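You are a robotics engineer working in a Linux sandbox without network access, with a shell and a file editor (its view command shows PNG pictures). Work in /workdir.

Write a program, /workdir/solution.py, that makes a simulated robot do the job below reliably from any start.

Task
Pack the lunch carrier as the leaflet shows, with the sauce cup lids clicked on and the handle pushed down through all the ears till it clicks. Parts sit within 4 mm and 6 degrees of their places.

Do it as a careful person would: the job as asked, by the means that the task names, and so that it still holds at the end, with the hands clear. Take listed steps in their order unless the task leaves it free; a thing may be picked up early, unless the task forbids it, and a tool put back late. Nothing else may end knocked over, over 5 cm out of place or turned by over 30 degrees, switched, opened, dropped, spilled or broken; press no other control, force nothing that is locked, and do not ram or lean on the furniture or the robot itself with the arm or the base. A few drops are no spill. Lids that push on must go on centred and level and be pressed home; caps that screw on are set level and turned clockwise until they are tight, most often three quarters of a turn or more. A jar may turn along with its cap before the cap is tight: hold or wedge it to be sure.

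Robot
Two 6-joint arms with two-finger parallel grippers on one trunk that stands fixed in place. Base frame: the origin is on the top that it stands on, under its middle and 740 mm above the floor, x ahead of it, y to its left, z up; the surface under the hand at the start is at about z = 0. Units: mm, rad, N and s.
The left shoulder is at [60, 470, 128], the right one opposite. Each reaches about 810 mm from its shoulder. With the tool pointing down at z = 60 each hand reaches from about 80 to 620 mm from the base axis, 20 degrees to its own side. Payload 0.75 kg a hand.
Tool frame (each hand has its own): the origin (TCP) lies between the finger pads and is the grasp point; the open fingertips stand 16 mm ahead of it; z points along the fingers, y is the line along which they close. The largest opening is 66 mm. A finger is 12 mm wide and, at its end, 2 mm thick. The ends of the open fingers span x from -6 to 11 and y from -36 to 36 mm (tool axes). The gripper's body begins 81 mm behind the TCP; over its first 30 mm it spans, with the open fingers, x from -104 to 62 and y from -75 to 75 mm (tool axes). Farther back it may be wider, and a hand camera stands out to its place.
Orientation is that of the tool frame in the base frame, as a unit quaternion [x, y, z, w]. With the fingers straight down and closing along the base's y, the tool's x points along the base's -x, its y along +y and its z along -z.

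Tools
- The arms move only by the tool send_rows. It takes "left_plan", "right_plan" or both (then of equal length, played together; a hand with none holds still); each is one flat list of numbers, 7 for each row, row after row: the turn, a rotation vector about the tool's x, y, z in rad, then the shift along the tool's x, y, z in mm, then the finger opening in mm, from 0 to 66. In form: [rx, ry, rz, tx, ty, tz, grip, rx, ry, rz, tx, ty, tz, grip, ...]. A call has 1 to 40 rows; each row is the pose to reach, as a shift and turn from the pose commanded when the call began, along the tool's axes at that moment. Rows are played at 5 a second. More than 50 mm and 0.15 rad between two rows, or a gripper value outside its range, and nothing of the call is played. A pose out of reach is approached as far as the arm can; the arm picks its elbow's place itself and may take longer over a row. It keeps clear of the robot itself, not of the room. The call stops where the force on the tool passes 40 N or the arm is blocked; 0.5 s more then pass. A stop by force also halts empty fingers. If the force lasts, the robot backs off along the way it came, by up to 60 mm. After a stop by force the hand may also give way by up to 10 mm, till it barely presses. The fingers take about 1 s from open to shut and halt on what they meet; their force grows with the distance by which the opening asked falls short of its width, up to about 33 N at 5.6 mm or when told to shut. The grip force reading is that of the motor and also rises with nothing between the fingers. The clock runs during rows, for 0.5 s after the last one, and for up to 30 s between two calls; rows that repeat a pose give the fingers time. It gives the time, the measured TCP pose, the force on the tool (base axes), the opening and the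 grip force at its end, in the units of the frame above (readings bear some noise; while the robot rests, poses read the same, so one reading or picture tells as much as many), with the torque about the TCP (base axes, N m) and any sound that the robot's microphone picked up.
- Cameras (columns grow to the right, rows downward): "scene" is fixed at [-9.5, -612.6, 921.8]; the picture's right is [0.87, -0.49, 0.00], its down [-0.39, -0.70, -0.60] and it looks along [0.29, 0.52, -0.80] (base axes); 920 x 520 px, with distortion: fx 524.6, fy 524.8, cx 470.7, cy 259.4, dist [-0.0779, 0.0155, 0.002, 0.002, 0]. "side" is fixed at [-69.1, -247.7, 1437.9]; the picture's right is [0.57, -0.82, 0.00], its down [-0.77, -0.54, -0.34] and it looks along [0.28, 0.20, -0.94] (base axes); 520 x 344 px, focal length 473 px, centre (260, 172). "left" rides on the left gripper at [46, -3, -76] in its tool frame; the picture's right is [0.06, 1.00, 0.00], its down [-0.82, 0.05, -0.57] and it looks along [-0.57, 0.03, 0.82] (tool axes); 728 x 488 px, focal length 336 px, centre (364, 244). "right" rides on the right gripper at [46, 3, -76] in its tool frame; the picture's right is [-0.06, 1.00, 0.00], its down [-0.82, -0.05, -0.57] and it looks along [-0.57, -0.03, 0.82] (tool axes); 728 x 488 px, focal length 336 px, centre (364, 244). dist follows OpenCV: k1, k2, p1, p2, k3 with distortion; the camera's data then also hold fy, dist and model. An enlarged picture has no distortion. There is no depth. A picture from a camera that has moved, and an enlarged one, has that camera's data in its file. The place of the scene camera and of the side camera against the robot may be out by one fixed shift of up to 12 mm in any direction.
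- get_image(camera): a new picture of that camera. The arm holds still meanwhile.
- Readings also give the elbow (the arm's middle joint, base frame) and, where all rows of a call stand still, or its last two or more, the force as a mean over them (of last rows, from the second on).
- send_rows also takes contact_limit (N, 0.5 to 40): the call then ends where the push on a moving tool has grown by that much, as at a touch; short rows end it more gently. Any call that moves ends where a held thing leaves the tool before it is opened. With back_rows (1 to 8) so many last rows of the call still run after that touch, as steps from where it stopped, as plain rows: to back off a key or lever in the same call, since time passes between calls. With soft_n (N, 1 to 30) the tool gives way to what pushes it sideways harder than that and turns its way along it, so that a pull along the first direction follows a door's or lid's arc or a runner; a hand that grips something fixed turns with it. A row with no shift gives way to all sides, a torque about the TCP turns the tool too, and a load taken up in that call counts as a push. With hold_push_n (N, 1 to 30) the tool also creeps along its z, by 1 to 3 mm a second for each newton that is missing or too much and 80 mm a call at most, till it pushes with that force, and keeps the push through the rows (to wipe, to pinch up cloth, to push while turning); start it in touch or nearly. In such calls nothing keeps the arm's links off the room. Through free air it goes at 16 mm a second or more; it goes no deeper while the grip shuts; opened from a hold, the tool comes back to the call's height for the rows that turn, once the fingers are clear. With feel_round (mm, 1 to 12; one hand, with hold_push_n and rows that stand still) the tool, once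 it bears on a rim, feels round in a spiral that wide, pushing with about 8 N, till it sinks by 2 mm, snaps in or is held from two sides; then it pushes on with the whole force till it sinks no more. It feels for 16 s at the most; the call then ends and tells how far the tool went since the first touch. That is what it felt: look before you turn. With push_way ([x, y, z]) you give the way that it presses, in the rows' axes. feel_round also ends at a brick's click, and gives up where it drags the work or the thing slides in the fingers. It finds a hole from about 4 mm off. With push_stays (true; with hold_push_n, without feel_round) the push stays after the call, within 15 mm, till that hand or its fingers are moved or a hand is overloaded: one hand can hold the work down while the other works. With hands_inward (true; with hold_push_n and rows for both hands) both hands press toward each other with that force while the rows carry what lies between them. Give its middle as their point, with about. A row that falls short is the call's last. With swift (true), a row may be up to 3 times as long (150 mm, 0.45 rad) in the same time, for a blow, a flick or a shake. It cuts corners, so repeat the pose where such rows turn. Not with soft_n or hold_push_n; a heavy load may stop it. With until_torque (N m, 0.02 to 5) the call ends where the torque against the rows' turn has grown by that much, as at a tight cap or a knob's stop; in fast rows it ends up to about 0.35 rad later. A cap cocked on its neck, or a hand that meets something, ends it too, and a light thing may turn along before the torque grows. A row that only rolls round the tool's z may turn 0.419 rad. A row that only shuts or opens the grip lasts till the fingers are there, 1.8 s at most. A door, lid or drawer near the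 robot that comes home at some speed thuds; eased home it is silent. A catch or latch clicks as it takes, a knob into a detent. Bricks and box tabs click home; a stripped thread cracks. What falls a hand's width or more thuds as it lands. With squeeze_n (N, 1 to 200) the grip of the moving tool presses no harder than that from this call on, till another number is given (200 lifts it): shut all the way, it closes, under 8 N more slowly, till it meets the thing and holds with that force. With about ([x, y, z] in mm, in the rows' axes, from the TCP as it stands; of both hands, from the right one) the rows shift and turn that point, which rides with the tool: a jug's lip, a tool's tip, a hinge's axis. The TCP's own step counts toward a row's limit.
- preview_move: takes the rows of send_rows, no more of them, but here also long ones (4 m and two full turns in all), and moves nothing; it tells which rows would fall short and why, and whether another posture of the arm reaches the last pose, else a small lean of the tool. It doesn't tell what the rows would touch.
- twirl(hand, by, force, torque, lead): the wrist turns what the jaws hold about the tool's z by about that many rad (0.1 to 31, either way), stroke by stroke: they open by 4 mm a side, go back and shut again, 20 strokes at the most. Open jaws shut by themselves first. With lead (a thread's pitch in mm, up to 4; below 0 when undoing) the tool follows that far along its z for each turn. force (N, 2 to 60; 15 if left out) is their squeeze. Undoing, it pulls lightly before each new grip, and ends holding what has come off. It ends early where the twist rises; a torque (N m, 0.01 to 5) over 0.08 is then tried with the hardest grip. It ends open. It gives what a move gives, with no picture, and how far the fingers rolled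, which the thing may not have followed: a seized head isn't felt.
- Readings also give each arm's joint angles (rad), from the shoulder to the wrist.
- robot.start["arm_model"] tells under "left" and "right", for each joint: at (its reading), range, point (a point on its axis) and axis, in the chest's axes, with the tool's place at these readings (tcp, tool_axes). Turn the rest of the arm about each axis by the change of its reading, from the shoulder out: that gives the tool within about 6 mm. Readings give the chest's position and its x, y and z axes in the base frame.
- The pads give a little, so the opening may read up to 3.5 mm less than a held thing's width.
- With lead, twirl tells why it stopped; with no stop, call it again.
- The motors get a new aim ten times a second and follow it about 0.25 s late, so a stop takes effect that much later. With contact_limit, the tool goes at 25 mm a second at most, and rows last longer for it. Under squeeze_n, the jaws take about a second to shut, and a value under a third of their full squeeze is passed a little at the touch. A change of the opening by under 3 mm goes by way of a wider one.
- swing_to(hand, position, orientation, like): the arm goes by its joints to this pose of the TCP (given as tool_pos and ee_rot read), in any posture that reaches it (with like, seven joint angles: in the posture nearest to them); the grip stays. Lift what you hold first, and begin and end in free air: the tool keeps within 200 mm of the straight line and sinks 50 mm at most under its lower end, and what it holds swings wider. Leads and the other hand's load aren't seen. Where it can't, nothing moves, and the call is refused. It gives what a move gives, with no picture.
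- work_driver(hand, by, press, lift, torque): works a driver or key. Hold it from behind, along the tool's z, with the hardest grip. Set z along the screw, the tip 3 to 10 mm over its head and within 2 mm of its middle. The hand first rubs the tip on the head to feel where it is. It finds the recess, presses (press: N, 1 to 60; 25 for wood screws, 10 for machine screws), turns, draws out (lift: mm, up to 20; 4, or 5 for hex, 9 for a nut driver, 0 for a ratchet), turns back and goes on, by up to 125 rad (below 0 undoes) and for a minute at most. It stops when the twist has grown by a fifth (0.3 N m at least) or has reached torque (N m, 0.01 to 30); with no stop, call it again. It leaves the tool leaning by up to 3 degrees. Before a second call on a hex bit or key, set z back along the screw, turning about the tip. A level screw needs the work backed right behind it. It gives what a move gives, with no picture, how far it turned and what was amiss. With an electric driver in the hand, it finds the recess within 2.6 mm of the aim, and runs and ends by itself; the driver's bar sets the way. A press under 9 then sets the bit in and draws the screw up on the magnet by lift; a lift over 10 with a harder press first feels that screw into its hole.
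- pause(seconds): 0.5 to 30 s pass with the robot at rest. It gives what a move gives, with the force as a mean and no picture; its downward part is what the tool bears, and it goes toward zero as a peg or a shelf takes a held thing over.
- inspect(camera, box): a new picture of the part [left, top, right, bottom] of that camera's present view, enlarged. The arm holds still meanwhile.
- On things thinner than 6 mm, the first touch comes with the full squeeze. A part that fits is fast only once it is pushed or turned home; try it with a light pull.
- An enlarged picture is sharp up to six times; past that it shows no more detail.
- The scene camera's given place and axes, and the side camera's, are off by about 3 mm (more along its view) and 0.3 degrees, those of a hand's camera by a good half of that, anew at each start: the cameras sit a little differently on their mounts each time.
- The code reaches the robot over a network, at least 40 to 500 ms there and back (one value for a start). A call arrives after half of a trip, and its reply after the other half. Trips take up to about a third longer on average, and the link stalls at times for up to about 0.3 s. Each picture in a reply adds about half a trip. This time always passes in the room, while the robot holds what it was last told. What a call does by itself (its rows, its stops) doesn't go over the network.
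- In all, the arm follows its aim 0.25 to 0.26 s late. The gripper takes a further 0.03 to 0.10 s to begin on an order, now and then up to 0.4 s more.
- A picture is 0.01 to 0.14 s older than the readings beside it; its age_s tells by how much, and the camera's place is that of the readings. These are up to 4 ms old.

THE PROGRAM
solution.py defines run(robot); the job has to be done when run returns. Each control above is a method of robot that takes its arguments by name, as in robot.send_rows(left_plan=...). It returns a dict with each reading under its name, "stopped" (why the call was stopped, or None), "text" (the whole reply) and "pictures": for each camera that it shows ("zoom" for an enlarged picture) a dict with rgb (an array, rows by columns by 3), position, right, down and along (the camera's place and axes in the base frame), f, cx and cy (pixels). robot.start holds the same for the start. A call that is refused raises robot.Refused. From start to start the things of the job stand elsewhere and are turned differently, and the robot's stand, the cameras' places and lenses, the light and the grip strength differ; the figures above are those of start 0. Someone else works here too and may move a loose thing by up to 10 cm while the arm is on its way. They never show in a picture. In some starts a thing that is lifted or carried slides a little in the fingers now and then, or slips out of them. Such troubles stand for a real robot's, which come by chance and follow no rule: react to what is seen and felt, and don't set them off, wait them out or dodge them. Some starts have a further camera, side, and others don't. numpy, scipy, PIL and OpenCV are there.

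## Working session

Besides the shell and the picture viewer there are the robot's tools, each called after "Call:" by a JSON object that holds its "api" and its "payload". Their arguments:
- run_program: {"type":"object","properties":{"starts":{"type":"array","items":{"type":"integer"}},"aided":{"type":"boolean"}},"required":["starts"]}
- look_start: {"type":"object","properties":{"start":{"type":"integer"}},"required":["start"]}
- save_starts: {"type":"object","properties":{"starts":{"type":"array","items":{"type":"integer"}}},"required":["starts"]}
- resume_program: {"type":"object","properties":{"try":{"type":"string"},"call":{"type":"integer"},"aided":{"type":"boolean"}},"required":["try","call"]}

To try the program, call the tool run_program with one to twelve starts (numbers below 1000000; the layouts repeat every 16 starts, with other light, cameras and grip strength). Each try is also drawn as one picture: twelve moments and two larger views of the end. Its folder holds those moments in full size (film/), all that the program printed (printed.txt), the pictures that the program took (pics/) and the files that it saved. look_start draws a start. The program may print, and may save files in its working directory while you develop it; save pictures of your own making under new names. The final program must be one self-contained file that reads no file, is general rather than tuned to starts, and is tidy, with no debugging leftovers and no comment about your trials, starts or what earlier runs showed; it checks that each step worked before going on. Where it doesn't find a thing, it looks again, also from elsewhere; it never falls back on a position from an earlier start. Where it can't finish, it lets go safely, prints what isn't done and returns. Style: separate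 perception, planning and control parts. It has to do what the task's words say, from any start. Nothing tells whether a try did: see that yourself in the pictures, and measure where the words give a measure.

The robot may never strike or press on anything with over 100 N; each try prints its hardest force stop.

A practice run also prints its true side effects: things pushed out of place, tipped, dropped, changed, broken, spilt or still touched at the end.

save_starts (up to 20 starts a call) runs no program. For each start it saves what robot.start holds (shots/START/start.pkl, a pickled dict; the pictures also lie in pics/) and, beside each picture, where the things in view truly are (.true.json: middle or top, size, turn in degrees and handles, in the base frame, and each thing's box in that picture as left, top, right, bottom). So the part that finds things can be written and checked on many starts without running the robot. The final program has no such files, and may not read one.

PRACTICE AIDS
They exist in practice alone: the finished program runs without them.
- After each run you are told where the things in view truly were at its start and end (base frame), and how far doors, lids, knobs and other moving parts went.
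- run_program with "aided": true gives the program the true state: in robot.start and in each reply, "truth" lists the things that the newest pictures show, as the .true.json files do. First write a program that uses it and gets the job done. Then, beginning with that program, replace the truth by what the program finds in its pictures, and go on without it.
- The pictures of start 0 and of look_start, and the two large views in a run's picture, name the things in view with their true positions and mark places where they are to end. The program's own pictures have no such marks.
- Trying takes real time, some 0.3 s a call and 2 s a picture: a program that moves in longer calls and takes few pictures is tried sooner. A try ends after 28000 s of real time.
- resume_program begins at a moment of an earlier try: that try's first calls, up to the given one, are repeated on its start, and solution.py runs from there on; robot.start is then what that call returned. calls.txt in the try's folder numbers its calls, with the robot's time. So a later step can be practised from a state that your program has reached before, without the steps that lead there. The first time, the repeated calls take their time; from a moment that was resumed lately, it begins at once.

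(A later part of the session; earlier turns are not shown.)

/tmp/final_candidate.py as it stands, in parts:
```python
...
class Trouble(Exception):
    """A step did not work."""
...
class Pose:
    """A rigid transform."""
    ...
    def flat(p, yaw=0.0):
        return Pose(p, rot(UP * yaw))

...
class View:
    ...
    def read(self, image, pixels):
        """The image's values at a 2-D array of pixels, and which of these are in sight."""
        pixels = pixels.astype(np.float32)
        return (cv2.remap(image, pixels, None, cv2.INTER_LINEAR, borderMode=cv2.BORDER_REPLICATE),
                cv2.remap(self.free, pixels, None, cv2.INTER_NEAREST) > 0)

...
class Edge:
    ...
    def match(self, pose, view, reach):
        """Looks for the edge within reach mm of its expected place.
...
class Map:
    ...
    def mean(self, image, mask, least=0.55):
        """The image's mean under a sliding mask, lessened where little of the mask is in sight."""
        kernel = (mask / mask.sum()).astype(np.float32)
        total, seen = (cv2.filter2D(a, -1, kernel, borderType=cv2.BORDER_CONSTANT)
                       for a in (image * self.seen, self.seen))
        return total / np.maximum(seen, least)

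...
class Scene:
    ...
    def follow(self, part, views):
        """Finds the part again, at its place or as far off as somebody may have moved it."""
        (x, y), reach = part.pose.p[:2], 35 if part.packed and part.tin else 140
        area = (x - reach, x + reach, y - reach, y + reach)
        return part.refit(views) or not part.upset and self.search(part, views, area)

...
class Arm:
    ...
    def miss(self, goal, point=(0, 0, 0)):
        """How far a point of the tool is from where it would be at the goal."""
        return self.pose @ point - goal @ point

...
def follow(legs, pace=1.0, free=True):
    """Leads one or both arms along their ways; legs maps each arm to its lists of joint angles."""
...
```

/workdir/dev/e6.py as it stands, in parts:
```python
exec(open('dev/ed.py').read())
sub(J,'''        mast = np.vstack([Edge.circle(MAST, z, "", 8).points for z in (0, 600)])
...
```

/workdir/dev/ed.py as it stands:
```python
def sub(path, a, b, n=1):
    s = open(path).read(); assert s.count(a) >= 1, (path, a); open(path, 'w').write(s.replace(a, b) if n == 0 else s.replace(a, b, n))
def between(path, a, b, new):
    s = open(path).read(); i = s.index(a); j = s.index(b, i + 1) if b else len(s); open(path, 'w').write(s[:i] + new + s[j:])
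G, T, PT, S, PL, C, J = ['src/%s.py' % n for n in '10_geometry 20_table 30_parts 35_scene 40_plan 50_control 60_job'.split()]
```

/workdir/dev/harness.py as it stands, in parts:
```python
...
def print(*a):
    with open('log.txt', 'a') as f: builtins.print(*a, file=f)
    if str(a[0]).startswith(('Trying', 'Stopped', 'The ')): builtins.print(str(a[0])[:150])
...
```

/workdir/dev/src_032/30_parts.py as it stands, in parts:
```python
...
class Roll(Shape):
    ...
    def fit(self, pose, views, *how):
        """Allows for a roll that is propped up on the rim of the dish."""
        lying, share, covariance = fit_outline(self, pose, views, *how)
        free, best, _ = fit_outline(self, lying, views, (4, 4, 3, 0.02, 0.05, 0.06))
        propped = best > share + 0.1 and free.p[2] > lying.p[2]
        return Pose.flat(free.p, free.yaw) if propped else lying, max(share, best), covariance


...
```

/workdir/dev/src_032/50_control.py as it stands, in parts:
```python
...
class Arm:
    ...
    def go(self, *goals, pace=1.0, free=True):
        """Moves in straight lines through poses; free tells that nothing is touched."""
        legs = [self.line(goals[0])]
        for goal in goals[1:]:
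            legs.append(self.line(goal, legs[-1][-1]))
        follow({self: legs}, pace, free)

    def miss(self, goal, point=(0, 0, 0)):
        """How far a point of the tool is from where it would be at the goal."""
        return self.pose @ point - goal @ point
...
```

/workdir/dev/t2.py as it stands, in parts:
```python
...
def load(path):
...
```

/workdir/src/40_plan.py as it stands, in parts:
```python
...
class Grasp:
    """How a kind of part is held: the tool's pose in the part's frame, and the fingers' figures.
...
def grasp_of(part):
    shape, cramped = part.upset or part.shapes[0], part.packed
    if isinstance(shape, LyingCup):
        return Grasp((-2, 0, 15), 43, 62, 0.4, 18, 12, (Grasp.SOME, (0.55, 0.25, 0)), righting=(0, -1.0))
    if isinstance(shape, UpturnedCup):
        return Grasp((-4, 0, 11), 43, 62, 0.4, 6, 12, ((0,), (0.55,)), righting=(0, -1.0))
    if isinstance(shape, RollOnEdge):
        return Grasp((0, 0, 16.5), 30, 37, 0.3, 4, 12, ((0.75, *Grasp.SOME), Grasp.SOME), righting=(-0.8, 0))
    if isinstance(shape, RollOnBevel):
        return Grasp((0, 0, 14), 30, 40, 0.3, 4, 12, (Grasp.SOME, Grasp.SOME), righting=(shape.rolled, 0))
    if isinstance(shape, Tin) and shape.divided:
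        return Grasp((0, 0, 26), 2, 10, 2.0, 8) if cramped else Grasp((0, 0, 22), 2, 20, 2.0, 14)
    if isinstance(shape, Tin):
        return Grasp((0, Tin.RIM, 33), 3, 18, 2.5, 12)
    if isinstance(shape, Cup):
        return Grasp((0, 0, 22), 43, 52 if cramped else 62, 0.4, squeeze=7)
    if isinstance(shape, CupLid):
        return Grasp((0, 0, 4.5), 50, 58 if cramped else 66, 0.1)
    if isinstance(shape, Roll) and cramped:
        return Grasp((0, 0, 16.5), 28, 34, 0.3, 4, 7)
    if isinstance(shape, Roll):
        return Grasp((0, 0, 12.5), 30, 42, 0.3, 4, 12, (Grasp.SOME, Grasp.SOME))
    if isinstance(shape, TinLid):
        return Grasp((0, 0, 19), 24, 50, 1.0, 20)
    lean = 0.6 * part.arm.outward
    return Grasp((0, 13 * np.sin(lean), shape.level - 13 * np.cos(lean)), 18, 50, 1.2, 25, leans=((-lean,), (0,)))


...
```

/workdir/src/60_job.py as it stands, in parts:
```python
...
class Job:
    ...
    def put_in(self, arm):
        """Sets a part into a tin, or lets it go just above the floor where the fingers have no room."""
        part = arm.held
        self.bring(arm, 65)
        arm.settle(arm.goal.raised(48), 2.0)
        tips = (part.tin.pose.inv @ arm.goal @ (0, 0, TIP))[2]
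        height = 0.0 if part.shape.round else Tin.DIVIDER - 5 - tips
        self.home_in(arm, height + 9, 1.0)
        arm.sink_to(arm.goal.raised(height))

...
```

```bash
cd /workdir && python - <<'EOF'
import glob, re, numpy as np
out = []; n = 0
for f in sorted(glob.glob('runs/0[1-3]*/log.txt')):
    if int(f[5:8]) < 17: continue
    for l in open(f):
        m = re.match(r'\s+go #(\d+) miss \[([^\]]*)\]', l)
        if m:
            v = np.array(m.group(2).split(), float); n += 1
            if np.linalg.norm(v) > 13: out.append((round(np.linalg.norm(v)), f[5:-8], m.group(1), v, 'held' in l))
print(n)
for o in sorted(out, key=lambda o: -o[0])[:40]: print(*o)
EOF
```

```text
7261
58 035_start48 418 [18.8 13.5 53.7] False
28 020_start23 353 [ 0.9  5.5 27.3] False
28 020_start23 354 [ 1.1  5.7 27.3] False
28 020_start23 356 [ 2.2  4.8 28. ] False
28 020_start23 411 [ 0.9  4.5 27.2] False
28 020_start23 412 [ 2.2  5.  27. ] False
28 020_start23 413 [ 2.3  5.6 27.6] False
28 020_start23 416 [ 1.6  5.4 27. ] False
28 020_start23 417 [ 1.8  4.2 27.5] False
28 020_start23 423 [ 2.3  5.5 27. ] False
28 020_start23 432 [-0.2  3.4 27.3] False
28 020_start23 471 [ 0.2  5.3 27.4] False
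28 020_start23 473 [ 1.1  6.  27.3] False
28 020_start23 475 [ 0.2  5.7 27.5] False
28 020_start23 476 [ 1.4  5.8 27.2] False
28 020_start23 477 [ 2.7  4.1 27.2] False
28 020_start23 499 [ 2.3  5.8 27. ] False
28 020_start23 502 [ 0.7  5.5 27. ] False
28 020_start23 507 [ 3.1  5.1 27. ] False
28 020_start23 508 [ 1.9  3.8 27.6] False
28 020_start23 523 [-3.   3.5 27.2] False
27 020_start23 350 [-1.  5. 27.] False
27 020_start23 351 [ 0.1  5.5 26.6] False
27 020_start23 352 [ 0.9  4.7 26.4] False
27 020_start23 355 [ 1.3  5.9 26.7] False
27 020_start23 358 [-1.2  7.8 25.5] False
27 020_start23 365 [ 0.   3.7 27.2] False
27 020_start23 366 [-0.   4.3 26.4] False
27 020_start23 367 [-0.7  4.5 26.4] False
27 020_start23 368 [-0.2  3.7 26.7] False
27 020_start23 369 [ 1.6  3.8 26.6] False
27 020_start23 370 [-1.7  4.5 26.4] False
27 020_start23 371 [ 0.9  2.9 27.3] False
27 020_start23 377 [-0.4  4.9 26.9] False
27 020_start23 380 [ 1.2  4.2 26.7] False
27 020_start23 381 [-0.5  4.5 26.4] False
27 020_start23 382 [ 1.   3.8 26.7] False
27 020_start23 383 [ 0.8  3.5 26.5] False
27 020_start23 384 [-0.3  4.3 26.9] False
27 020_start23 385 [ 1.4  3.6 26.4] False
```

```bash
cd /workdir && python - <<'EOF'
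import glob, re, numpy as np
out = []; n = 0
for f in sorted(glob.glob('runs/0[1-3]*/log.txt')):
    if int(f[5:8]) < 17: continue
    o = []
    for l in open(f):
        m = re.match(r'\s+go #(\d+) miss \[([^\]]*)\]', l)
        if m:
            v = np.array(m.group(2).split(), float); n += 1
            if np.linalg.norm(v) > 10: o.append((round(np.linalg.norm(v)), f[5:-8], m.group(1), v, 'held' in l))
    out += sorted(o, key=lambda o: -o[0])[:2]
for o in sorted(out, key=lambda o: -o[0])[:20]: print(*o)
EOF
```

```text
58 035_start48 418 [18.8 13.5 53.7] False
28 020_start23 353 [ 0.9  5.5 27.3] False
28 020_start23 354 [ 1.1  5.7 27.3] False
16 020_start24 283 [ 2.  -1.6 15.6] False
15 025_start43 115 [ 0.5 -1.7 14.6] False
14 029_start55 330 [ 1.4 -1.5 13.5] False
12 030_start43 224 [-3.8 -0.2 11. ] False
11 030_start55 615 [ 3.2  1.2 10.2] False
11 034_start42027 162 [ 0.9  2.3 10.4] False
11 035_start42027 147 [2.5 4.2 9.6] False
```

```bash
cd /workdir && python - <<'EOF'
exec(open('dev/ed.py').read())
sub(C, '''        follow({self: legs}, pace, free)
''', '''        follow({self: legs}, pace, free)
        if free and np.linalg.norm(self.miss(goals[-1])) > 20:
            raise Trouble(f"something is in the way of the {self.side} hand")
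''')
sub(PL, "Grasp((0, 0, 12.5), 30, 42,", "Grasp((0, 0, 13.5), 30, 42,")
sub(J, "Tin.DIVIDER - 5 - tips", "Tin.DIVIDER - 8 - tips")
sub(PT, '''        """Allows for a roll that is propped up on the rim of the dish."""
''', '''        """Allows for a roll that is propped up on the rim of the dish, or lies on the table beside it."""
''')
sub(PT, '''        propped = best > share + 0.1 and free.p[2] > lying.p[2]
        return Pose.flat(free.p, free.yaw) if propped else lying, max(share, best), covariance
''', '''        better = best > share + 0.1 and free.p[2] > -1
        return Pose.flat(free.p, free.yaw) if better else lying, max(share, best), covariance
''')
EOF
python - <<'EOF'
# how the free fit behaves on rolls whose true level is known
import glob, pickle, numpy as np, collections
stat = collections.defaultdict(list)
for f in sorted(glob.glob('runs/0[23]*/log.pkl')):
    if int(f[5:8]) < 24: continue
    L = pickle.load(open(f, 'rb')); F = L['fits']
    for a, b in zip(F, F[1:]):
        if a['shape'][0] == b['shape'][0] == 'Roll' and tuple(b['spread']) == (4, 4, 3, 0.02, 0.05, 0.06) and len(b['views']) == 2 and a['share'] > 0.3:
            tr = [t for t in L['views'][b['views'][-1][0]]['truth'] or [] if t['name'] == 'spring roll' and np.hypot(*(a['out'][0][:2] - t['centre'][:2])) < 25]
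            if not tr or np.linalg.norm(b['views'][-1][1] - a['out'][0]) > 200: continue
            if tr[0]['tilt'] not in (0, 180): continue
            z0, z1 = a['out'][0][2], b['out'][0][2]; good = b['share'] > a['share'] + 0.1
            stat[tr[0]['centre'][2], round(z0)].append((z1 if good and z1 > z0 else z0, z1 if good and z1 > -1 else z0))
    del L
for k, v in sorted(stat.items()): v = np.array(v); print(k, len(v), 'old', v[:, 0].min().round(1), v[:, 0].mean().round(1), v[:, 0].max().round(1), 'new', v[:, 1].min().round(1), v[:, 1].mean().round(1), v[:, 1].max().round(1))
EOF
```

```text
(13.0, 0) 94 old -0.0 0.1 2.9 new -0.0 0.1 2.9
(13.0, 4) 5 old 4.0 4.0 4.0 new -0.1 1.0 4.0
(17.0, 4) 36 old 4.0 4.0 4.0 new -0.9 1.4 4.0
```

```bash
cd /workdir && python - <<'EOF'
import glob, re, numpy as np
rows = []
for f in sorted(glob.glob('runs/03[45]*/log.txt')):
    lines = open(f).read().split('\n')
    for i, l in enumerate(lines):
        m = re.match(r'\s+grip #(\d+) \w+ width ([\d.]+) force ([\d.]+)', l)
        if m and 25 < float(m.group(2)) < 32 and float(m.group(3)) > 7.5:
            z = [float(k.split('->')[1].strip(' []').split()[2]) for k in lines[i + 1:i + 7] if re.match(r'\s+fit\d+ Roll v2', k)]
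            if z: rows.append((z[-1] - 16, float(m.group(2))))
rows = np.array(sorted(rows))
for lo in range(6, 20):
    r = rows[(rows[:, 0] >= lo) & (rows[:, 0] < lo + 1)]
    if len(r): print(lo, len(r), r[:, 1].min(), r[:, 1].mean().round(1), r[:, 1].max())
EOF
grep -A3 "^STEP 7" runs/035_start48/log.txt >/dev/null; grep "grip #.*force \(9\|10\)\.\|^PUT" runs/035_start48/log.txt | cut -c1-60
```

```text
10 5 29.8 29.9 30.0
11 11 29.8 29.9 30.0
12 9 29.8 29.9 29.9
13 12 29.8 29.9 30.0
14 2 29.9 29.9 29.9
15 2 29.9 30.0 30.0
16 1 29.9 29.9 29.9
   grip #110 right width 30.0 force 9.9
PUT 12.5 -2 -6.5 1 rel 0.5 -0.4 20.8 true 0.8 -6.1 -1 0 seen
   grip #168 right width 30.0 force 9.8
PUT 14.5 9 0.6 1 rel 0.0 0.5 6.2 true -3.4 -0.2 -1 0 seen -3
   grip #220 right width 28.1 force 9.6
   grip #241 right width 30.0 force 10.3
PUT 12.5 5 0 1 rel 0.7 0.3 7.2 true -1.6 0.6 -2 0 seen -1.2 
   grip #309 right width 28.5 force 10.1
   grip #426 right width 30.0 force 9.4
PUT 12.5 -2 -6.5 1 rel -1.3 0.3 18.9 true 1.4 -5.7 0 0 seen 
   grip #490 right width 30.0 force 10.4
PUT 14.5 9 0.6 1 rel -1.3 0.3 7.0 true 0.2 0.6 0 0 seen -0.3
   grip #549 right width 30.0 force 9.7
PUT 15 12 0.6 1 rel -1.3 -0.1 2.8 true -0.2 1.5 0 0 seen 0.0
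```

```bash
cd /workdir && cp dev/src_032/30_parts.py src/30_parts.py && python - <<'EOF'
exec(open('dev/ed.py').read())
sub(PL, "Grasp((0, 0, 13.5), 30, 42,", "Grasp((0, 0, 12.5), 30, 42,")
EOF
diff -r dev/src_032 src; cat src/*.py > solution.py; awk 'length>120' solution.py; python -m pyflakes solution.py 2>&1 | head -3; python -c "import runpy; runpy.run_path('solution.py')"; md5sum solution.py; mkdir -p dev/src_037 && cp src/*.py dev/src_037/; cat dev/j32.py | head -40
```

```text
diff -r dev/src_032/40_plan.py src/40_plan.py
51c51
<         return Grasp((0, 0, 16.5), 30, 34, 0.3, 4, 7)
---
>         return Grasp((0, 0, 16.5), 28, 34, 0.3, 4, 7)
62,64c62,64
<     rails = max(44 + opening / 2, 62)
<     widths = {-106: 30, -78: 30, -50: 45, -26: rails, 0: rails, 28: rails, 45: 45, 65: 20}
<     body = [(x, y, z) for x, half in widths.items() for y in np.linspace(-half, half, 6) for z in (-78, -110, -145)]
---
>     widths = {-106: 30, -85: 32, -64: 32, -43: 36, -23: 77, -8: 77, 8: 77, 23: 77, 44: 30, 65: 20}
>     body = [(x, y, z) for x, half in widths.items() for y in np.linspace(-half, half, 2 + half // 10)
>             for z in (-78, -110, -145)]
144a145,153
>     @staticmethod
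>     def grasp_pose(part):
>         """The tool's pose for the grasp. In a tin both fingers keep to the roll's side of the divider."""
>         pose = part.pose
>         if isinstance(part.shape, PackedRoll):
>             across = (part.tin.pose.inv @ pose.p)[1]
>             pose = Pose(pose.p + part.tin.pose.R[:, 1] * np.sign(across) * max(24.5 - abs(across), 0), pose.R)
>         return pose @ grasp_of(part).tool(part.lean)
> 
205c214
<         return self.room(spot.p[None] - 99 * UP)[0] > Tin.radius + 10
---
>         return self.room(spot.p[None] - 99 * UP)[0] > Tin.radius + 5
211c220
<         cost = 4 * np.maximum(Tin.radius + 45 - self.room(places + 5 * UP - 99 * UP, [tin]), 0)
---
>         cost = np.interp(self.room(places - 99 * UP, [tin]) - Tin.radius, (5, 12, 24, 45), (2000, 300, 84, 0))
diff -r dev/src_032/50_control.py src/50_control.py
124a125,126
>         if free and np.linalg.norm(self.miss(goals[-1])) > 20:
>             raise Trouble(f"something is in the way of the {self.side} hand")
diff -r dev/src_032/60_job.py src/60_job.py
177,178c177
<         grasp = grasp_of(part)
<         goal = part.pose @ grasp.tool(part.lean)
---
>         grasp, goal = grasp_of(part), self.planner.grasp_pose(part)
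194c193
<         seen, part.grip = arm.pose.inv @ part.pose, goal.inv @ part.pose
---
>         seen, part.grip = arm.pose.inv @ part.pose, grasp.tool(part.lean).inv
302c301
<         height = 0.0 if part.shape.round else Tin.DIVIDER - 5 - tips
---
>         height = 0.0 if part.shape.round else Tin.DIVIDER - 8 - tips
python3.13: No module named pyflakes
438b17ce6c97bf02ef1d4116ee7d944a  solution.py
import numpy as np
D = {
61: ([(185,-10,165),(185,-11,165),(184,-10,165)],(184,-10),[(178,-37),(193,19)],[(179,-33,164),(191,13,164)],(185,-10,-15)),
62: ([(200,-3,-17),(199,-4,-17),(200,-4,163)],(199,-3),[(208,24),(193,-30)],[(206,18,163),(191,-28,163)],(200,-3,-17)),
63: ([(202,-3,-17),(201,-4,162),(200,-3,162)],(200,-2),[(193,-29),(210,22)],[(191,-26,162),(208,18,161)],(202,-3,-18)),
64: ([(254,-30,-24),(254,-31,-24),(254,-32,-23)],(254,-31),[(242,-55),(266,-5)],[(243,-54,-24)],(254,-30,-23)),
65: ([(232,2,-20),(232,1,160),(232,1,161)],(232,2),[(240,27),(222,-26)],[(223,-19,160),(242,23,-21)],(232,2,-19)),
66: ([(203,-4,-17),(203,-5,-17),(203,-6,163)],(202,-5),[(196,-32),(212,22)],[(196,-26,163),(210,19,-18)],(203,-4,-17)),
67: ([(247,-6,-21),(247,-6,-22),(248,-6,159)],(248,-6),[(236,-33),(257,20)],[(257,16,-23),(238,-28,157)],(247,-6,-21)),
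68: ([(199,-36,-17),(199,-37,-17),(199,-37,-18)],(199,-36),[(208,-10),(191,-64)],[(191,-59,160),(206,-15,162)],(199,-36,-18)),
69: ([(242,-4,-20),(242,-4,-21),(243,-5,160)],(242,-4),[(251,23),(232,-30)],[(234,-27,-21),(253,19,157)],(242,-4,-19)),
70: ([(248,9,-22),(249,10,157),(249,10,158)],(250,11),[(260,36),(238,-17)],[(241,-12,-24),(260,33,157)],(248,9,-22)),
71: ([(191,-24,-17),(190,-24,163),(191,-23,-16)],(190,-22),[(182,-51),(199,4)],[(181,-47,-18),(195,0,163)],(191,-24,-17)),
72: ([(258,-17,-24),(258,-17,-24),(258,-17,157)],(258,-16),[(269,7),(247,-42)],[(248,-39,-25),(267,5,-21)],(258,-17,-24))}
def off(t, p, y):
    a = np.radians(t[2]); d = np.subtract(p[:2], t[:2]); u = d @ (np.cos(a), np.sin(a)); v = d @ (-np.sin(a), np.cos(a)); return np.hypot(u, abs(v) - y)
ang = lambda a, b: abs((a - b + 90) % 180 - 90)
for s, (T, lid, cups, rolls, h) in D.items():
    print(s, 'tins %.1f' % max(off(T[0], T[1], 0), off(T[1], T[2], 0), off(T[0], T[2], 0), off(T[2], lid, 0)), 'cups', [round(off(T[0], c, 28), 1).item() for c in cups], 'rolls', [round(off(T[1], r, 24), 1).item() for r in rolls], 'turn', max([ang(r[2], T[1][2]) for r in rolls] + [ang(t[2], T[0][2]) for t in (*T, h)]))
```

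Call:
{"api": "run_program", "payload": {"starts": [35,77,78,79,80,81,82,83,84,85,86,87]}}

```text
start 35: the program ran to its end; ended at 938 s after 475 calls; force stops 0; side effects: none; picture: runs/037_start35/film.png
truly, at the start (base frame, mm): teal tin middle [288.0, -77.0, 26.0], turned -90.0 degrees; cream tin middle [193.0, 148.0, 26.0], turned -69.0 degrees; yellow tin middle [432.0, 71.0, 26.0], turned -90.0 degrees; tin lid middle [466.0, -377.0, 17.0], turned 33.0 degrees; sauce cup middle [409.0, 285.0, 16.0], turned -136.0 degrees; spring roll middle [215.0, -376.0, 13.0], turned -176.0 degrees; sauce cup middle [327.0, 293.0, 16.0], turned 10.0 degrees; spring roll middle [142.0, -86.0, 13.0], turned 33.0 degrees; sauce cup lid middle [354.0, 199.0, 6.0], turned -111.0 degrees; sauce cup lid middle [233.0, 338.0, 6.0], turned -139.0 degrees; carrier handle middle [444.0, -175.0, 107.0], turned -82.0 degrees; handle holder middle [447.0, -175.0, 25.0], turned -82.0 degrees; square dish middle [257.0, -245.0, 4.0], turned -90.0 degrees; leaflet middle [638.0, 118.0, 133.0], turned -89.0 degrees
truly, at the end (base frame, mm): teal tin middle [250.0, -2.0, 26.0], turned -22.0 degrees; cream tin middle [249.0, -3.0, 72.0], turned -22.0 degrees; yellow tin middle [250.0, -3.0, 118.0], turned 159.0 degrees; tin lid middle [249.0, -2.0, 155.0], turned 86.0 degrees; sauce cup middle [239.0, -30.0, 23.0], turned 141.0 degrees; spring roll middle [257.0, 20.0, 66.0], turned -19.0 degrees; sauce cup middle [260.0, 25.0, 23.0], turned -72.0 degrees; spring roll middle [239.0, -25.0, 66.0], turned 157.0 degrees; sauce cup lid middle [239.0, -30.0, 36.0], turned -166.0 degrees; sauce cup lid middle [260.0, 25.0, 36.0], turned 136.0 degrees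; carrier handle middle [250.0, -2.0, 117.0], turned -21.0 degrees; square dish middle [257.0, -245.0, 4.0], turned -90.0 degrees; handle holder middle [447.0, -175.0, 25.0], turned -82.0 degrees
Trying again: stopped in row 10 (left hand): the held thing left the tool; the commanded pose is now the measured one

start 77: the program ran to its end; ended at 1568 s after 880 calls; force stops 0; side effects: none; picture: runs/037_start77/film.png
truly, at the start (base frame, mm): teal tin middle [230.0, -63.0, 26.0], turned 143.0 degrees; cream tin middle [293.0, 119.0, 26.0], turned 96.0 degrees; yellow tin middle [453.0, 68.0, 26.0], turned -104.0 degrees; tin lid middle [522.0, -352.0, 17.0], turned -52.0 degrees; sauce cup middle [283.0, 382.0, 16.0], turned -135.0 degrees; spring roll middle [57.0, -104.0, 13.0], turned 44.0 degrees; sauce cup middle [325.0, 237.0, 16.0], turned -6.0 degrees; spring roll middle [382.0, -359.0, 13.0], turned 74.0 degrees; sauce cup lid middle [433.0, 391.0, 6.0], turned 147.0 degrees; sauce cup lid middle [73.0, 257.0, 6.0], turned 23.0 degrees; carrier handle middle [438.0, -151.0, 107.0], turned -82.0 degrees; square dish middle [257.0, -245.0, 4.0], turned -90.0 degrees; leaflet middle [651.0, 231.0, 133.0], turned -87.0 degrees
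truly, at the end (base frame, mm): teal tin middle [214.0, -16.0, 26.0], turned 171.0 degrees; cream tin middle [215.0, -16.0, 72.0], turned 172.0 degrees; yellow tin middle [251.0, 0.0, 124.0], turned 173.0 degrees; tin lid middle [522.0, -352.0, 17.0], turned -52.0 degrees; sauce cup middle [211.0, -43.0, 23.0], turned 141.0 degrees; spring roll middle [212.0, -41.0, 66.0], turned -8.0 degrees; sauce cup middle [218.0, 12.0, 23.0], turned 15.0 degrees; spring roll middle [221.0, 7.0, 66.0], turned 172.0 degrees; sauce cup lid middle [211.0, -43.0, 36.0], turned 64.0 degrees; sauce cup lid middle [218.0, 12.0, 36.0], turned 14.0 degrees; carrier handle middle [438.0, -151.0, 107.0], turned -82.0 degrees; square dish middle [257.0, -245.0, 4.0], turned -90.0 degrees; handle holder middle [440.0, -150.0, 25.0], turned -82.0 degrees
Trying again: stopped in row 40 (left hand): the held thing left the tool; the commanded pose is now the measured one
Trying again: the spring roll is not to be seen
Trying again: the spring roll is not to be seen
Trying again: not to be seen: yellow tin, spring roll, spring roll
Trying again: not to be seen: yellow tin, spring roll, spring roll
Trying again: not to be seen: yellow tin, spring roll, spring roll
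Trying again: not to be seen: yellow tin, spring roll, spring roll
Trying again: not to be seen: yellow tin, spring roll, spring roll
Trying again: not to be seen: yellow tin, spring roll, spring roll
Trying again: not to be seen: yellow tin, spring roll, spring roll
Trying again: not to be seen: yellow tin, spring roll, spring roll
Trying again: not to be seen: yellow tin, spring roll, spring roll
Trying again: not to be seen: yellow tin, spring roll, spring roll
Trying again: not to be seen: yellow tin, spring roll, spring roll
Stopped: not to be seen: yellow tin, spring roll, spring roll. Not done: spring roll, spring roll, yellow tin, tin lid, carrier handle.

start 78: the program ran to its end; ended at 825 s after 411 calls; force stops 0; side effects: none; picture: runs/037_start78/film.png
truly, at the start (base frame, mm): teal tin middle [227.0, -20.0, 26.0], turned 20.0 degrees; cream tin middle [171.0, 169.0, 26.0], turned -63.0 degrees; yellow tin middle [436.0, 87.0, 26.0], turned 157.0 degrees; tin lid middle [508.0, -342.0, 17.0], turned 11.0 degrees; sauce cup middle [386.0, 290.0, 16.0], turned 111.0 degrees; spring roll middle [90.0, -166.0, 13.0], turned -29.0 degrees; sauce cup middle [314.0, 219.0, 16.0], turned -99.0 degrees; spring roll middle [73.0, -243.0, 13.0], turned -171.0 degrees; sauce cup lid middle [298.0, 330.0, 6.0], turned 57.0 degrees; sauce cup lid middle [472.0, 259.0, 6.0], turned -13.0 degrees; carrier handle middle [457.0, -109.0, 107.0], turned -98.0 degrees; square dish middle [257.0, -195.0, 4.0], turned -90.0 degrees
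truly, at the end (base frame, mm): teal tin middle [205.0, -3.0, 26.0], turned -17.0 degrees; cream tin middle [205.0, -4.0, 72.0], turned -17.0 degrees; yellow tin middle [206.0, -3.0, 118.0], turned 164.0 degrees; tin lid middle [206.0, -2.0, 155.0], turned 68.0 degrees; sauce cup middle [213.0, 23.0, 23.0], turned 31.0 degrees; spring roll middle [212.0, 19.0, 66.0], turned 166.0 degrees; sauce cup middle [197.0, -30.0, 23.0], turned 169.0 degrees; spring roll middle [198.0, -28.0, 66.0], turned 164.0 degrees; sauce cup lid middle [213.0, 23.0, 36.0], turned -24.0 degrees; carrier handle middle [205.0, -3.0, 117.0], turned -17.0 degrees; square dish middle [257.0, -195.0, 4.0], turned -90.0 degrees

start 79: the program ran to its end; ended at 761 s after 396 calls; force stops 0; side effects: none; picture: runs/037_start79/film.png
truly, at the start (base frame, mm): teal tin middle [220.0, 35.0, 26.0], turned -42.0 degrees; cream tin middle [221.0, 222.0, 26.0], turned 82.0 degrees; yellow tin middle [423.0, 127.0, 26.0], turned 171.0 degrees; tin lid middle [463.0, -246.0, 17.0], turned 7.0 degrees; sauce cup middle [291.0, 454.0, 16.0], turned 11.0 degrees; spring roll middle [182.0, -233.0, 13.0], turned 1.0 degrees; sauce cup middle [392.0, 338.0, 16.0], turned 88.0 degrees; spring roll middle [319.0, -287.0, 13.0], turned -8.0 degrees; sauce cup lid middle [418.0, 430.0, 6.0], turned 157.0 degrees; sauce cup lid middle [110.0, 309.0, 6.0], turned 92.0 degrees; carrier handle middle [423.0, -66.0, 107.0], turned -77.0 degrees; leaflet middle [638.0, 190.0, 133.0], turned -84.0 degrees
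truly, at the end (base frame, mm): teal tin middle [198.0, 0.0, 26.0], turned -17.0 degrees; cream tin middle [198.0, 1.0, 72.0], turned 163.0 degrees; yellow tin middle [198.0, 1.0, 118.0], turned 164.0 degrees; tin lid middle [197.0, 1.0, 155.0], turned 35.0 degrees; sauce cup middle [190.0, -26.0, 23.0], turned -99.0 degrees; spring roll middle [207.0, 24.0, 66.0], turned 163.0 degrees; sauce cup middle [207.0, 25.0, 23.0], turned 42.0 degrees; spring roll middle [191.0, -21.0, 66.0], turned 163.0 degrees; sauce cup lid middle [207.0, 25.0, 36.0], turned 52.0 degrees; sauce cup lid middle [190.0, -26.0, 36.0], turned 60.0 degrees; carrier handle middle [198.0, 0.0, 117.0], turned -16.0 degrees; square dish middle [257.0, -145.0, 4.0], turned -90.0 degrees

start 80: the program ran to its end; ended at 909 s after 474 calls; force stops 0; side effects: none; picture: runs/037_start80/film.png
truly, at the start (base frame, mm): teal tin middle [260.0, -72.0, 26.0], turned -88.0 degrees; cream tin middle [165.0, 95.0, 26.0], turned -6.0 degrees; yellow tin middle [456.0, 54.0, 26.0], turned 3.0 degrees; tin lid middle [348.0, -469.0, 17.0], turned 148.0 degrees; sauce cup middle [366.0, 218.0, 16.0], turned -105.0 degrees; spring roll middle [118.0, -153.0, 13.0], turned -95.0 degrees; sauce cup middle [269.0, 288.0, 16.0], turned -45.0 degrees; spring roll middle [353.0, -212.0, 13.0], turned -100.0 degrees; sauce cup lid middle [400.0, 394.0, 6.0], turned 11.0 degrees; sauce cup lid middle [497.0, 193.0, 6.0], turned 117.0 degrees; carrier handle middle [446.0, -195.0, 107.0], turned -82.0 degrees; square dish middle [257.0, -245.0, 4.0], turned -90.0 degrees; leaflet middle [665.0, 182.0, 133.0], turned -87.0 degrees; handle holder middle [449.0, -195.0, 25.0],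 turned -82.0 degrees
truly, at the end (base frame, mm): teal tin middle [274.0, -16.0, 26.0], turned -25.0 degrees; cream tin middle [273.0, -15.0, 72.0], turned -25.0 degrees; yellow tin middle [272.0, -15.0, 118.0], turned -25.0 degrees; tin lid middle [272.0, -14.0, 155.0], turned -148.0 degrees; spring roll middle [282.0, 7.0, 66.0], turned -23.0 degrees; sauce cup middle [285.0, 9.0, 23.0], turned -115.0 degrees; spring roll middle [262.0, -36.0, 66.0], turned -26.0 degrees; sauce cup lid middle [285.0, 9.0, 36.0], turned -89.0 degrees; sauce cup lid middle [262.0, -41.0, 36.0], turned 156.0 degrees; carrier handle middle [274.0, -16.0, 117.0], turned -25.0 degrees; square dish middle [257.0, -245.0, 4.0], turned -90.0 degrees; handle holder middle [448.0, -195.0, 25.0], turned -82.0 degrees
Trying again: the sauce cup lid is not to be seen

start 81: the program ran to its end; ended at 804 s after 401 calls; force stops 0; side effects: none; picture: runs/037_start81/film.png
truly, at the start (base frame, mm): teal tin middle [278.0, 42.0, 26.0], turned -99.0 degrees; cream tin middle [198.0, 241.0, 26.0], turned 113.0 degrees; yellow tin middle [372.0, 230.0, 26.0], turned 97.0 degrees; tin lid middle [429.0, -245.0, 17.0], turned 5.0 degrees; sauce cup middle [444.0, 401.0, 16.0], turned -25.0 degrees; spring roll middle [176.0, -303.0, 13.0], turned -54.0 degrees; sauce cup middle [516.0, 321.0, 16.0], turned 67.0 degrees; spring roll middle [118.0, -79.0, 13.0], turned 0.0 degrees; sauce cup lid middle [272.0, 392.0, 6.0], turned -132.0 degrees; sauce cup lid middle [407.0, 524.0, 6.0], turned -51.0 degrees; carrier handle middle [489.0, -66.0, 107.0], turned -67.0 degrees
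truly, at the end (base frame, mm): teal tin middle [241.0, -6.0, 26.0], turned -20.0 degrees; cream tin middle [241.0, -7.0, 72.0], turned 161.0 degrees; yellow tin middle [240.0, -8.0, 118.0], turned 161.0 degrees; tin lid middle [240.0, -7.0, 155.0], turned 60.0 degrees; sauce cup middle [250.0, 20.0, 23.0], turned -120.0 degrees; spring roll middle [232.0, -29.0, 66.0], turned 161.0 degrees; sauce cup middle [233.0, -33.0, 23.0], turned 107.0 degrees; spring roll middle [250.0, 14.0, 66.0], turned 159.0 degrees; sauce cup lid middle [250.0, 20.0, 36.0], turned 133.0 degrees; sauce cup lid middle [233.0, -33.0, 36.0], turned -176.0 degrees; carrier handle middle [241.0, -6.0, 117.0], turned -19.0 degrees; square dish middle [257.0, -145.0, 4.0], turned -90.0 degrees

start 82: the program ran to its end; ended at 983 s after 522 calls; force stops 0; side effects: none; picture: runs/037_start82/film.png
truly, at the start (base frame, mm): teal tin middle [261.0, -38.0, 26.0], turned -94.0 degrees; cream tin middle [95.0, 154.0, 26.0], turned -96.0 degrees; yellow tin middle [467.0, 74.0, 26.0], turned 178.0 degrees; tin lid middle [297.0, -415.0, 17.0], turned -145.0 degrees; sauce cup middle [326.0, 311.0, 16.0], turned 104.0 degrees; spring roll middle [147.0, -329.0, 13.0], turned 26.0 degrees; sauce cup middle [320.0, 142.0, 16.0], turned -54.0 degrees; spring roll middle [127.0, -151.0, 13.0], turned 17.0 degrees; sauce cup lid middle [438.0, 294.0, 6.0], turned -97.0 degrees; sauce cup lid middle [453.0, 193.0, 6.0], turned 42.0 degrees; carrier handle middle [416.0, -135.0, 107.0], turned -73.0 degrees; handle holder middle [419.0, -134.0, 25.0], turned -73.0 degrees; square dish middle [257.0, -245.0, 4.0], turned -90.0 degrees; leaflet middle [676.0, 137.0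, 133.0], turned -90.0 degrees
truly, at the end (base frame, mm): teal tin middle [200.0, 7.0, 26.0], turned -17.0 degrees; cream tin middle [201.0, 6.0, 72.0], turned -17.0 degrees; yellow tin middle [201.0, 6.0, 118.0], turned 163.0 degrees; tin lid middle [201.0, 7.0, 155.0], turned -87.0 degrees; sauce cup middle [210.0, 34.0, 23.0], turned 28.0 degrees; spring roll middle [207.0, 30.0, 66.0], turned 162.0 degrees; sauce cup middle [192.0, -21.0, 23.0], turned 171.0 degrees; spring roll middle [194.0, -17.0, 66.0], turned 162.0 degrees; sauce cup lid middle [192.0, -21.0, 36.0], turned 25.0 degrees; carrier handle middle [200.0, 7.0, 117.0], turned -17.0 degrees; square dish middle [257.0, -245.0, 4.0], turned -90.0 degrees; handle holder middle [418.0, -134.0, 25.0], turned -73.0 degrees
Trying again: stopped in row 14 (left hand): the held thing left the tool; the commanded pose is now the measured one
Trying again: stopped in row 11 (left hand): the held thing left the tool; the commanded pose is now the measured one

start 83: the program ran to its end; ended at 694 s after 388 calls; force stops 0; side effects: none; picture: runs/037_start83/film.png
truly, at the start (base frame, mm): teal tin middle [288.0, -77.0, 26.0], turned -90.0 degrees; cream tin middle [193.0, 148.0, 26.0], turned -69.0 degrees; yellow tin middle [432.0, 71.0, 26.0], turned -90.0 degrees; tin lid middle [466.0, -377.0, 17.0], turned 33.0 degrees; sauce cup middle [409.0, 285.0, 16.0], turned -136.0 degrees; spring roll middle [215.0, -376.0, 13.0], turned -176.0 degrees; sauce cup middle [327.0, 293.0, 16.0], turned 10.0 degrees; spring roll middle [142.0, -86.0, 13.0], turned 33.0 degrees; sauce cup lid middle [354.0, 199.0, 6.0], turned -111.0 degrees; sauce cup lid middle [233.0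, 338.0, 6.0], turned -139.0 degrees; carrier handle middle [444.0, -175.0, 107.0], turned -82.0 degrees; handle holder middle [447.0, -175.0, 25.0], turned -82.0 degrees; square dish middle [257.0, -245.0, 4.0], turned -90.0 degrees; leaflet middle [638.0, 118.0, 133.0], turned -89.0 degrees
truly, at the end (base frame, mm): teal tin middle [250.0, -7.0, 26.0], turned -22.0 degrees; cream tin middle [250.0, -8.0, 72.0], turned -22.0 degrees; yellow tin middle [251.0, -9.0, 118.0], turned 158.0 degrees; tin lid middle [250.0, -9.0, 155.0], turned 85.0 degrees; sauce cup middle [260.0, 19.0, 23.0], turned 142.0 degrees; sauce cup middle [240.0, -32.0, 23.0], turned -72.0 degrees; spring roll middle [241.0, -30.0, 66.0], turned 157.0 degrees; sauce cup lid middle [240.0, -32.0, 36.0], turned -178.0 degrees; sauce cup lid middle [260.0, 19.0, 36.0], turned 138.0 degrees; carrier handle middle [250.0, -7.0, 117.0], turned -22.0 degrees; square dish middle [257.0, -245.0, 4.0], turned -90.0 degrees; handle holder middle [444.0, -175.0, 25.0], turned -82.0 degrees

start 84: the program ran to its end; ended at 707 s after 411 calls; force stops 0; side effects: none; picture: runs/037_start84/film.png
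truly, at the start (base frame, mm): teal tin middle [243.0, -42.0, 26.0], turned -76.0 degrees; cream tin middle [219.0, 134.0, 26.0], turned 91.0 degrees; yellow tin middle [426.0, 83.0, 26.0], turned 68.0 degrees; tin lid middle [485.0, -368.0, 17.0], turned -55.0 degrees; sauce cup middle [328.0, 353.0, 16.0], turned 160.0 degrees; spring roll middle [283.0, -377.0, 13.0], turned 29.0 degrees; sauce cup middle [358.0, 279.0, 16.0], turned 91.0 degrees; spring roll middle [303.0, -227.0, 17.0], turned 109.0 degrees; sauce cup lid middle [487.0, 298.0, 6.0], turned -100.0 degrees; sauce cup lid middle [173.0, 264.0, 6.0], turned -145.0 degrees; carrier handle middle [426.0, -125.0, 107.0], turned -113.0 degrees; square dish middle [266.0, -257.0, 4.0], turned -87.0 degrees; leaflet middle [652.0, 253.0, 133.0], turned -87.0 degrees
truly, at the end (base frame, mm): teal tin middle [158.0, -25.0, 26.0], turned 167.0 degrees; cream tin middle [158.0, -25.0, 72.0], turned 167.0 degrees; yellow tin middle [157.0, -25.0, 118.0], turned -12.0 degrees; tin lid middle [158.0, -24.0, 155.0], turned 7.0 degrees; sauce cup middle [152.0, -54.0, 23.0], turned 86.0 degrees; spring roll middle [152.0, -50.0, 66.0], turned 167.0 degrees; sauce cup middle [163.0, 1.0, 23.0], turned 126.0 degrees; spring roll middle [163.0, -2.0, 66.0], turned 166.0 degrees; sauce cup lid middle [163.0, 1.0, 36.0], turned -68.0 degrees; sauce cup lid middle [152.0, -54.0, 36.0], turned 170.0 degrees; carrier handle middle [158.0, -25.0, 117.0], turned -13.0 degrees; square dish middle [266.0, -257.0, 4.0], turned -87.0 degrees

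start 85: the program ran to its end; ended at 778 s after 457 calls; force stops 0; side effects: none; picture: runs/037_start85/film.png
truly, at the start (base frame, mm): teal tin middle [286.0, -76.0, 26.0], turned -85.0 degrees; cream tin middle [167.0, 138.0, 26.0], turned -5.0 degrees; yellow tin middle [353.0, 93.0, 26.0], turned 84.0 degrees; tin lid middle [486.0, -393.0, 17.0], turned 139.0 degrees; sauce cup middle [353.0, 382.0, 16.0], turned -116.0 degrees; spring roll middle [89.0, -227.0, 13.0], turned -120.0 degrees; sauce cup middle [332.0, 238.0, 16.0], turned -103.0 degrees; spring roll middle [125.0, -53.0, 13.0], turned 35.0 degrees; sauce cup lid middle [434.0, 261.0, 6.0], turned -53.0 degrees; sauce cup lid middle [86.0, 321.0, 6.0], turned -21.0 degrees; carrier handle middle [475.0, -168.0, 107.0], turned -79.0 degrees; leaflet middle [625.0, 190.0, 133.0], turned -93.0 degrees; square dish middle [257.0, -245.0, 4.0], turned -90.0 degrees
truly, at the end (base frame, mm): teal tin middle [242.0, -6.0, 26.0], turned -22.0 degrees; cream tin middle [242.0, -8.0, 72.0], turned -22.0 degrees; yellow tin middle [242.0, -7.0, 118.0], turned 159.0 degrees; tin lid middle [241.0, -7.0, 155.0], turned -170.0 degrees; sauce cup middle [231.0, -32.0, 23.0], turned 148.0 degrees; spring roll middle [233.0, -29.0, 66.0], turned -22.0 degrees; sauce cup middle [252.0, 19.0, 23.0], turned -155.0 degrees; spring roll middle [251.0, 14.0, 66.0], turned 158.0 degrees; sauce cup lid middle [231.0, -32.0, 36.0], turned -46.0 degrees; sauce cup lid middle [252.0, 19.0, 36.0], turned -57.0 degrees; carrier handle middle [242.0, -6.0, 117.0], turned -21.0 degrees; square dish middle [257.0, -245.0, 4.0], turned -90.0 degrees; handle holder middle [477.0, -168.0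, 25.0], turned -79.0 degrees
Trying again: stopped in row 12 (right hand): the held thing left the tool; the commanded pose is now the measured one

start 86: the program ran to its end; ended at 774 s after 404 calls; force stops 0; side effects: none; picture: runs/037_start86/film.png
truly, at the start (base frame, mm): teal tin middle [260.0, -72.0, 26.0], turned -93.0 degrees; cream tin middle [183.0, 162.0, 26.0], turned 73.0 degrees; yellow tin middle [410.0, 15.0, 26.0], turned -97.0 degrees; tin lid middle [382.0, -470.0, 17.0], turned -42.0 degrees; sauce cup middle [423.0, 294.0, 16.0], turned -150.0 degrees; spring roll middle [144.0, -322.0, 13.0], turned -81.0 degrees; sauce cup middle [317.0, 233.0, 16.0], turned -38.0 degrees; spring roll middle [139.0, -55.0, 13.0], turned 93.0 degrees; sauce cup lid middle [442.0, 145.0, 6.0], turned -61.0 degrees; sauce cup lid middle [173.0, 361.0, 6.0], turned -10.0 degrees; carrier handle middle [397.0, -184.0, 107.0], turned -91.0 degrees; handle holder middle [399.0, -184.0, 25.0], turned -91.0 degrees; square dish middle [257.0, -245.0, 4.0], turned -90.0 degrees; leaflet middle [632.0, 276.0, 133.0], turned -97.0 degrees
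truly, at the end (base frame, mm): teal tin middle [247.0, -1.0, 26.0], turned -23.0 degrees; cream tin middle [246.0, -2.0, 72.0], turned 157.0 degrees; yellow tin middle [246.0, -2.0, 118.0], turned 156.0 degrees; tin lid middle [245.0, 0.0, 155.0], turned 24.0 degrees; sauce cup middle [235.0, -26.0, 23.0], turned 127.0 degrees; spring roll middle [237.0, -25.0, 66.0], turned -24.0 degrees; sauce cup middle [258.0, 25.0, 23.0], turned -150.0 degrees; spring roll middle [255.0, 20.0, 66.0], turned 155.0 degrees; sauce cup lid middle [258.0, 25.0, 36.0], turned -68.0 degrees; sauce cup lid middle [235.0, -26.0, 36.0], turned -78.0 degrees; carrier handle middle [247.0, -1.0, 117.0], turned -24.0 degrees; square dish middle [257.0, -245.0, 4.0], turned -90.0 degrees; handle holder middle [399.0, -184.0, 25.0], turned -91.0 degrees; leaflet middle [632.0, 276.0, 133.0], turned -97.0 degrees

start 87: the program ran to its end; ended at 957 s after 499 calls; force stops 0; side effects: none; picture: runs/037_start87/film.png
truly, at the start (base frame, mm): teal tin middle [181.0, -75.0, 26.0], turned -28.0 degrees; cream tin middle [163.0, 140.0, 26.0], turned -172.0 degrees; yellow tin middle [379.0, 122.0, 26.0], turned -89.0 degrees; tin lid middle [536.0, -386.0, 17.0], turned 61.0 degrees; sauce cup middle [316.0, 261.0, 16.0], turned -121.0 degrees; spring roll middle [82.0, -263.0, 13.0], turned -4.0 degrees; sauce cup middle [479.0, 290.0, 16.0], turned 86.0 degrees; spring roll middle [277.0, -279.0, 17.0], turned -41.0 degrees; sauce cup lid middle [400.0, 293.0, 6.0], turned -108.0 degrees; sauce cup lid middle [202.0, 343.0, 6.0], turned -83.0 degrees; carrier handle middle [425.0, -159.0, 107.0], turned -88.0 degrees; square dish middle [278.0, -259.0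, 4.0], turned -82.0 degrees; leaflet middle [660.0, 143.0, 133.0], turned -92.0 degrees
truly, at the end (base frame, mm): teal tin middle [190.0, -22.0, 26.0], turned -17.0 degrees; cream tin middle [190.0, -23.0, 72.0], turned 163.0 degrees; yellow tin middle [190.0, -22.0, 118.0], turned -16.0 degrees; tin lid middle [191.0, -21.0, 155.0], turned 118.0 degrees; sauce cup middle [180.0, -48.0, 23.0], turned 89.0 degrees; spring roll middle [182.0, -46.0, 66.0], turned -18.0 degrees; sauce cup middle [199.0, 5.0, 23.0], turned 10.0 degrees; spring roll middle [197.0, 1.0, 66.0], turned 162.0 degrees; sauce cup lid middle [180.0, -48.0, 36.0], turned 162.0 degrees; sauce cup lid middle [199.0, 5.0, 36.0], turned -144.0 degrees; carrier handle middle [190.0, -22.0, 117.0], turned -17.0 degrees; square dish middle [278.0, -259.0, 4.0], turned -82.0 degrees; handle holder middle [427.0, -159.0, 25.0], turned -88.0 degrees
Trying again: the sauce cup is not to be seen
Trying again: the place of the sauce cup lid is not ready
```

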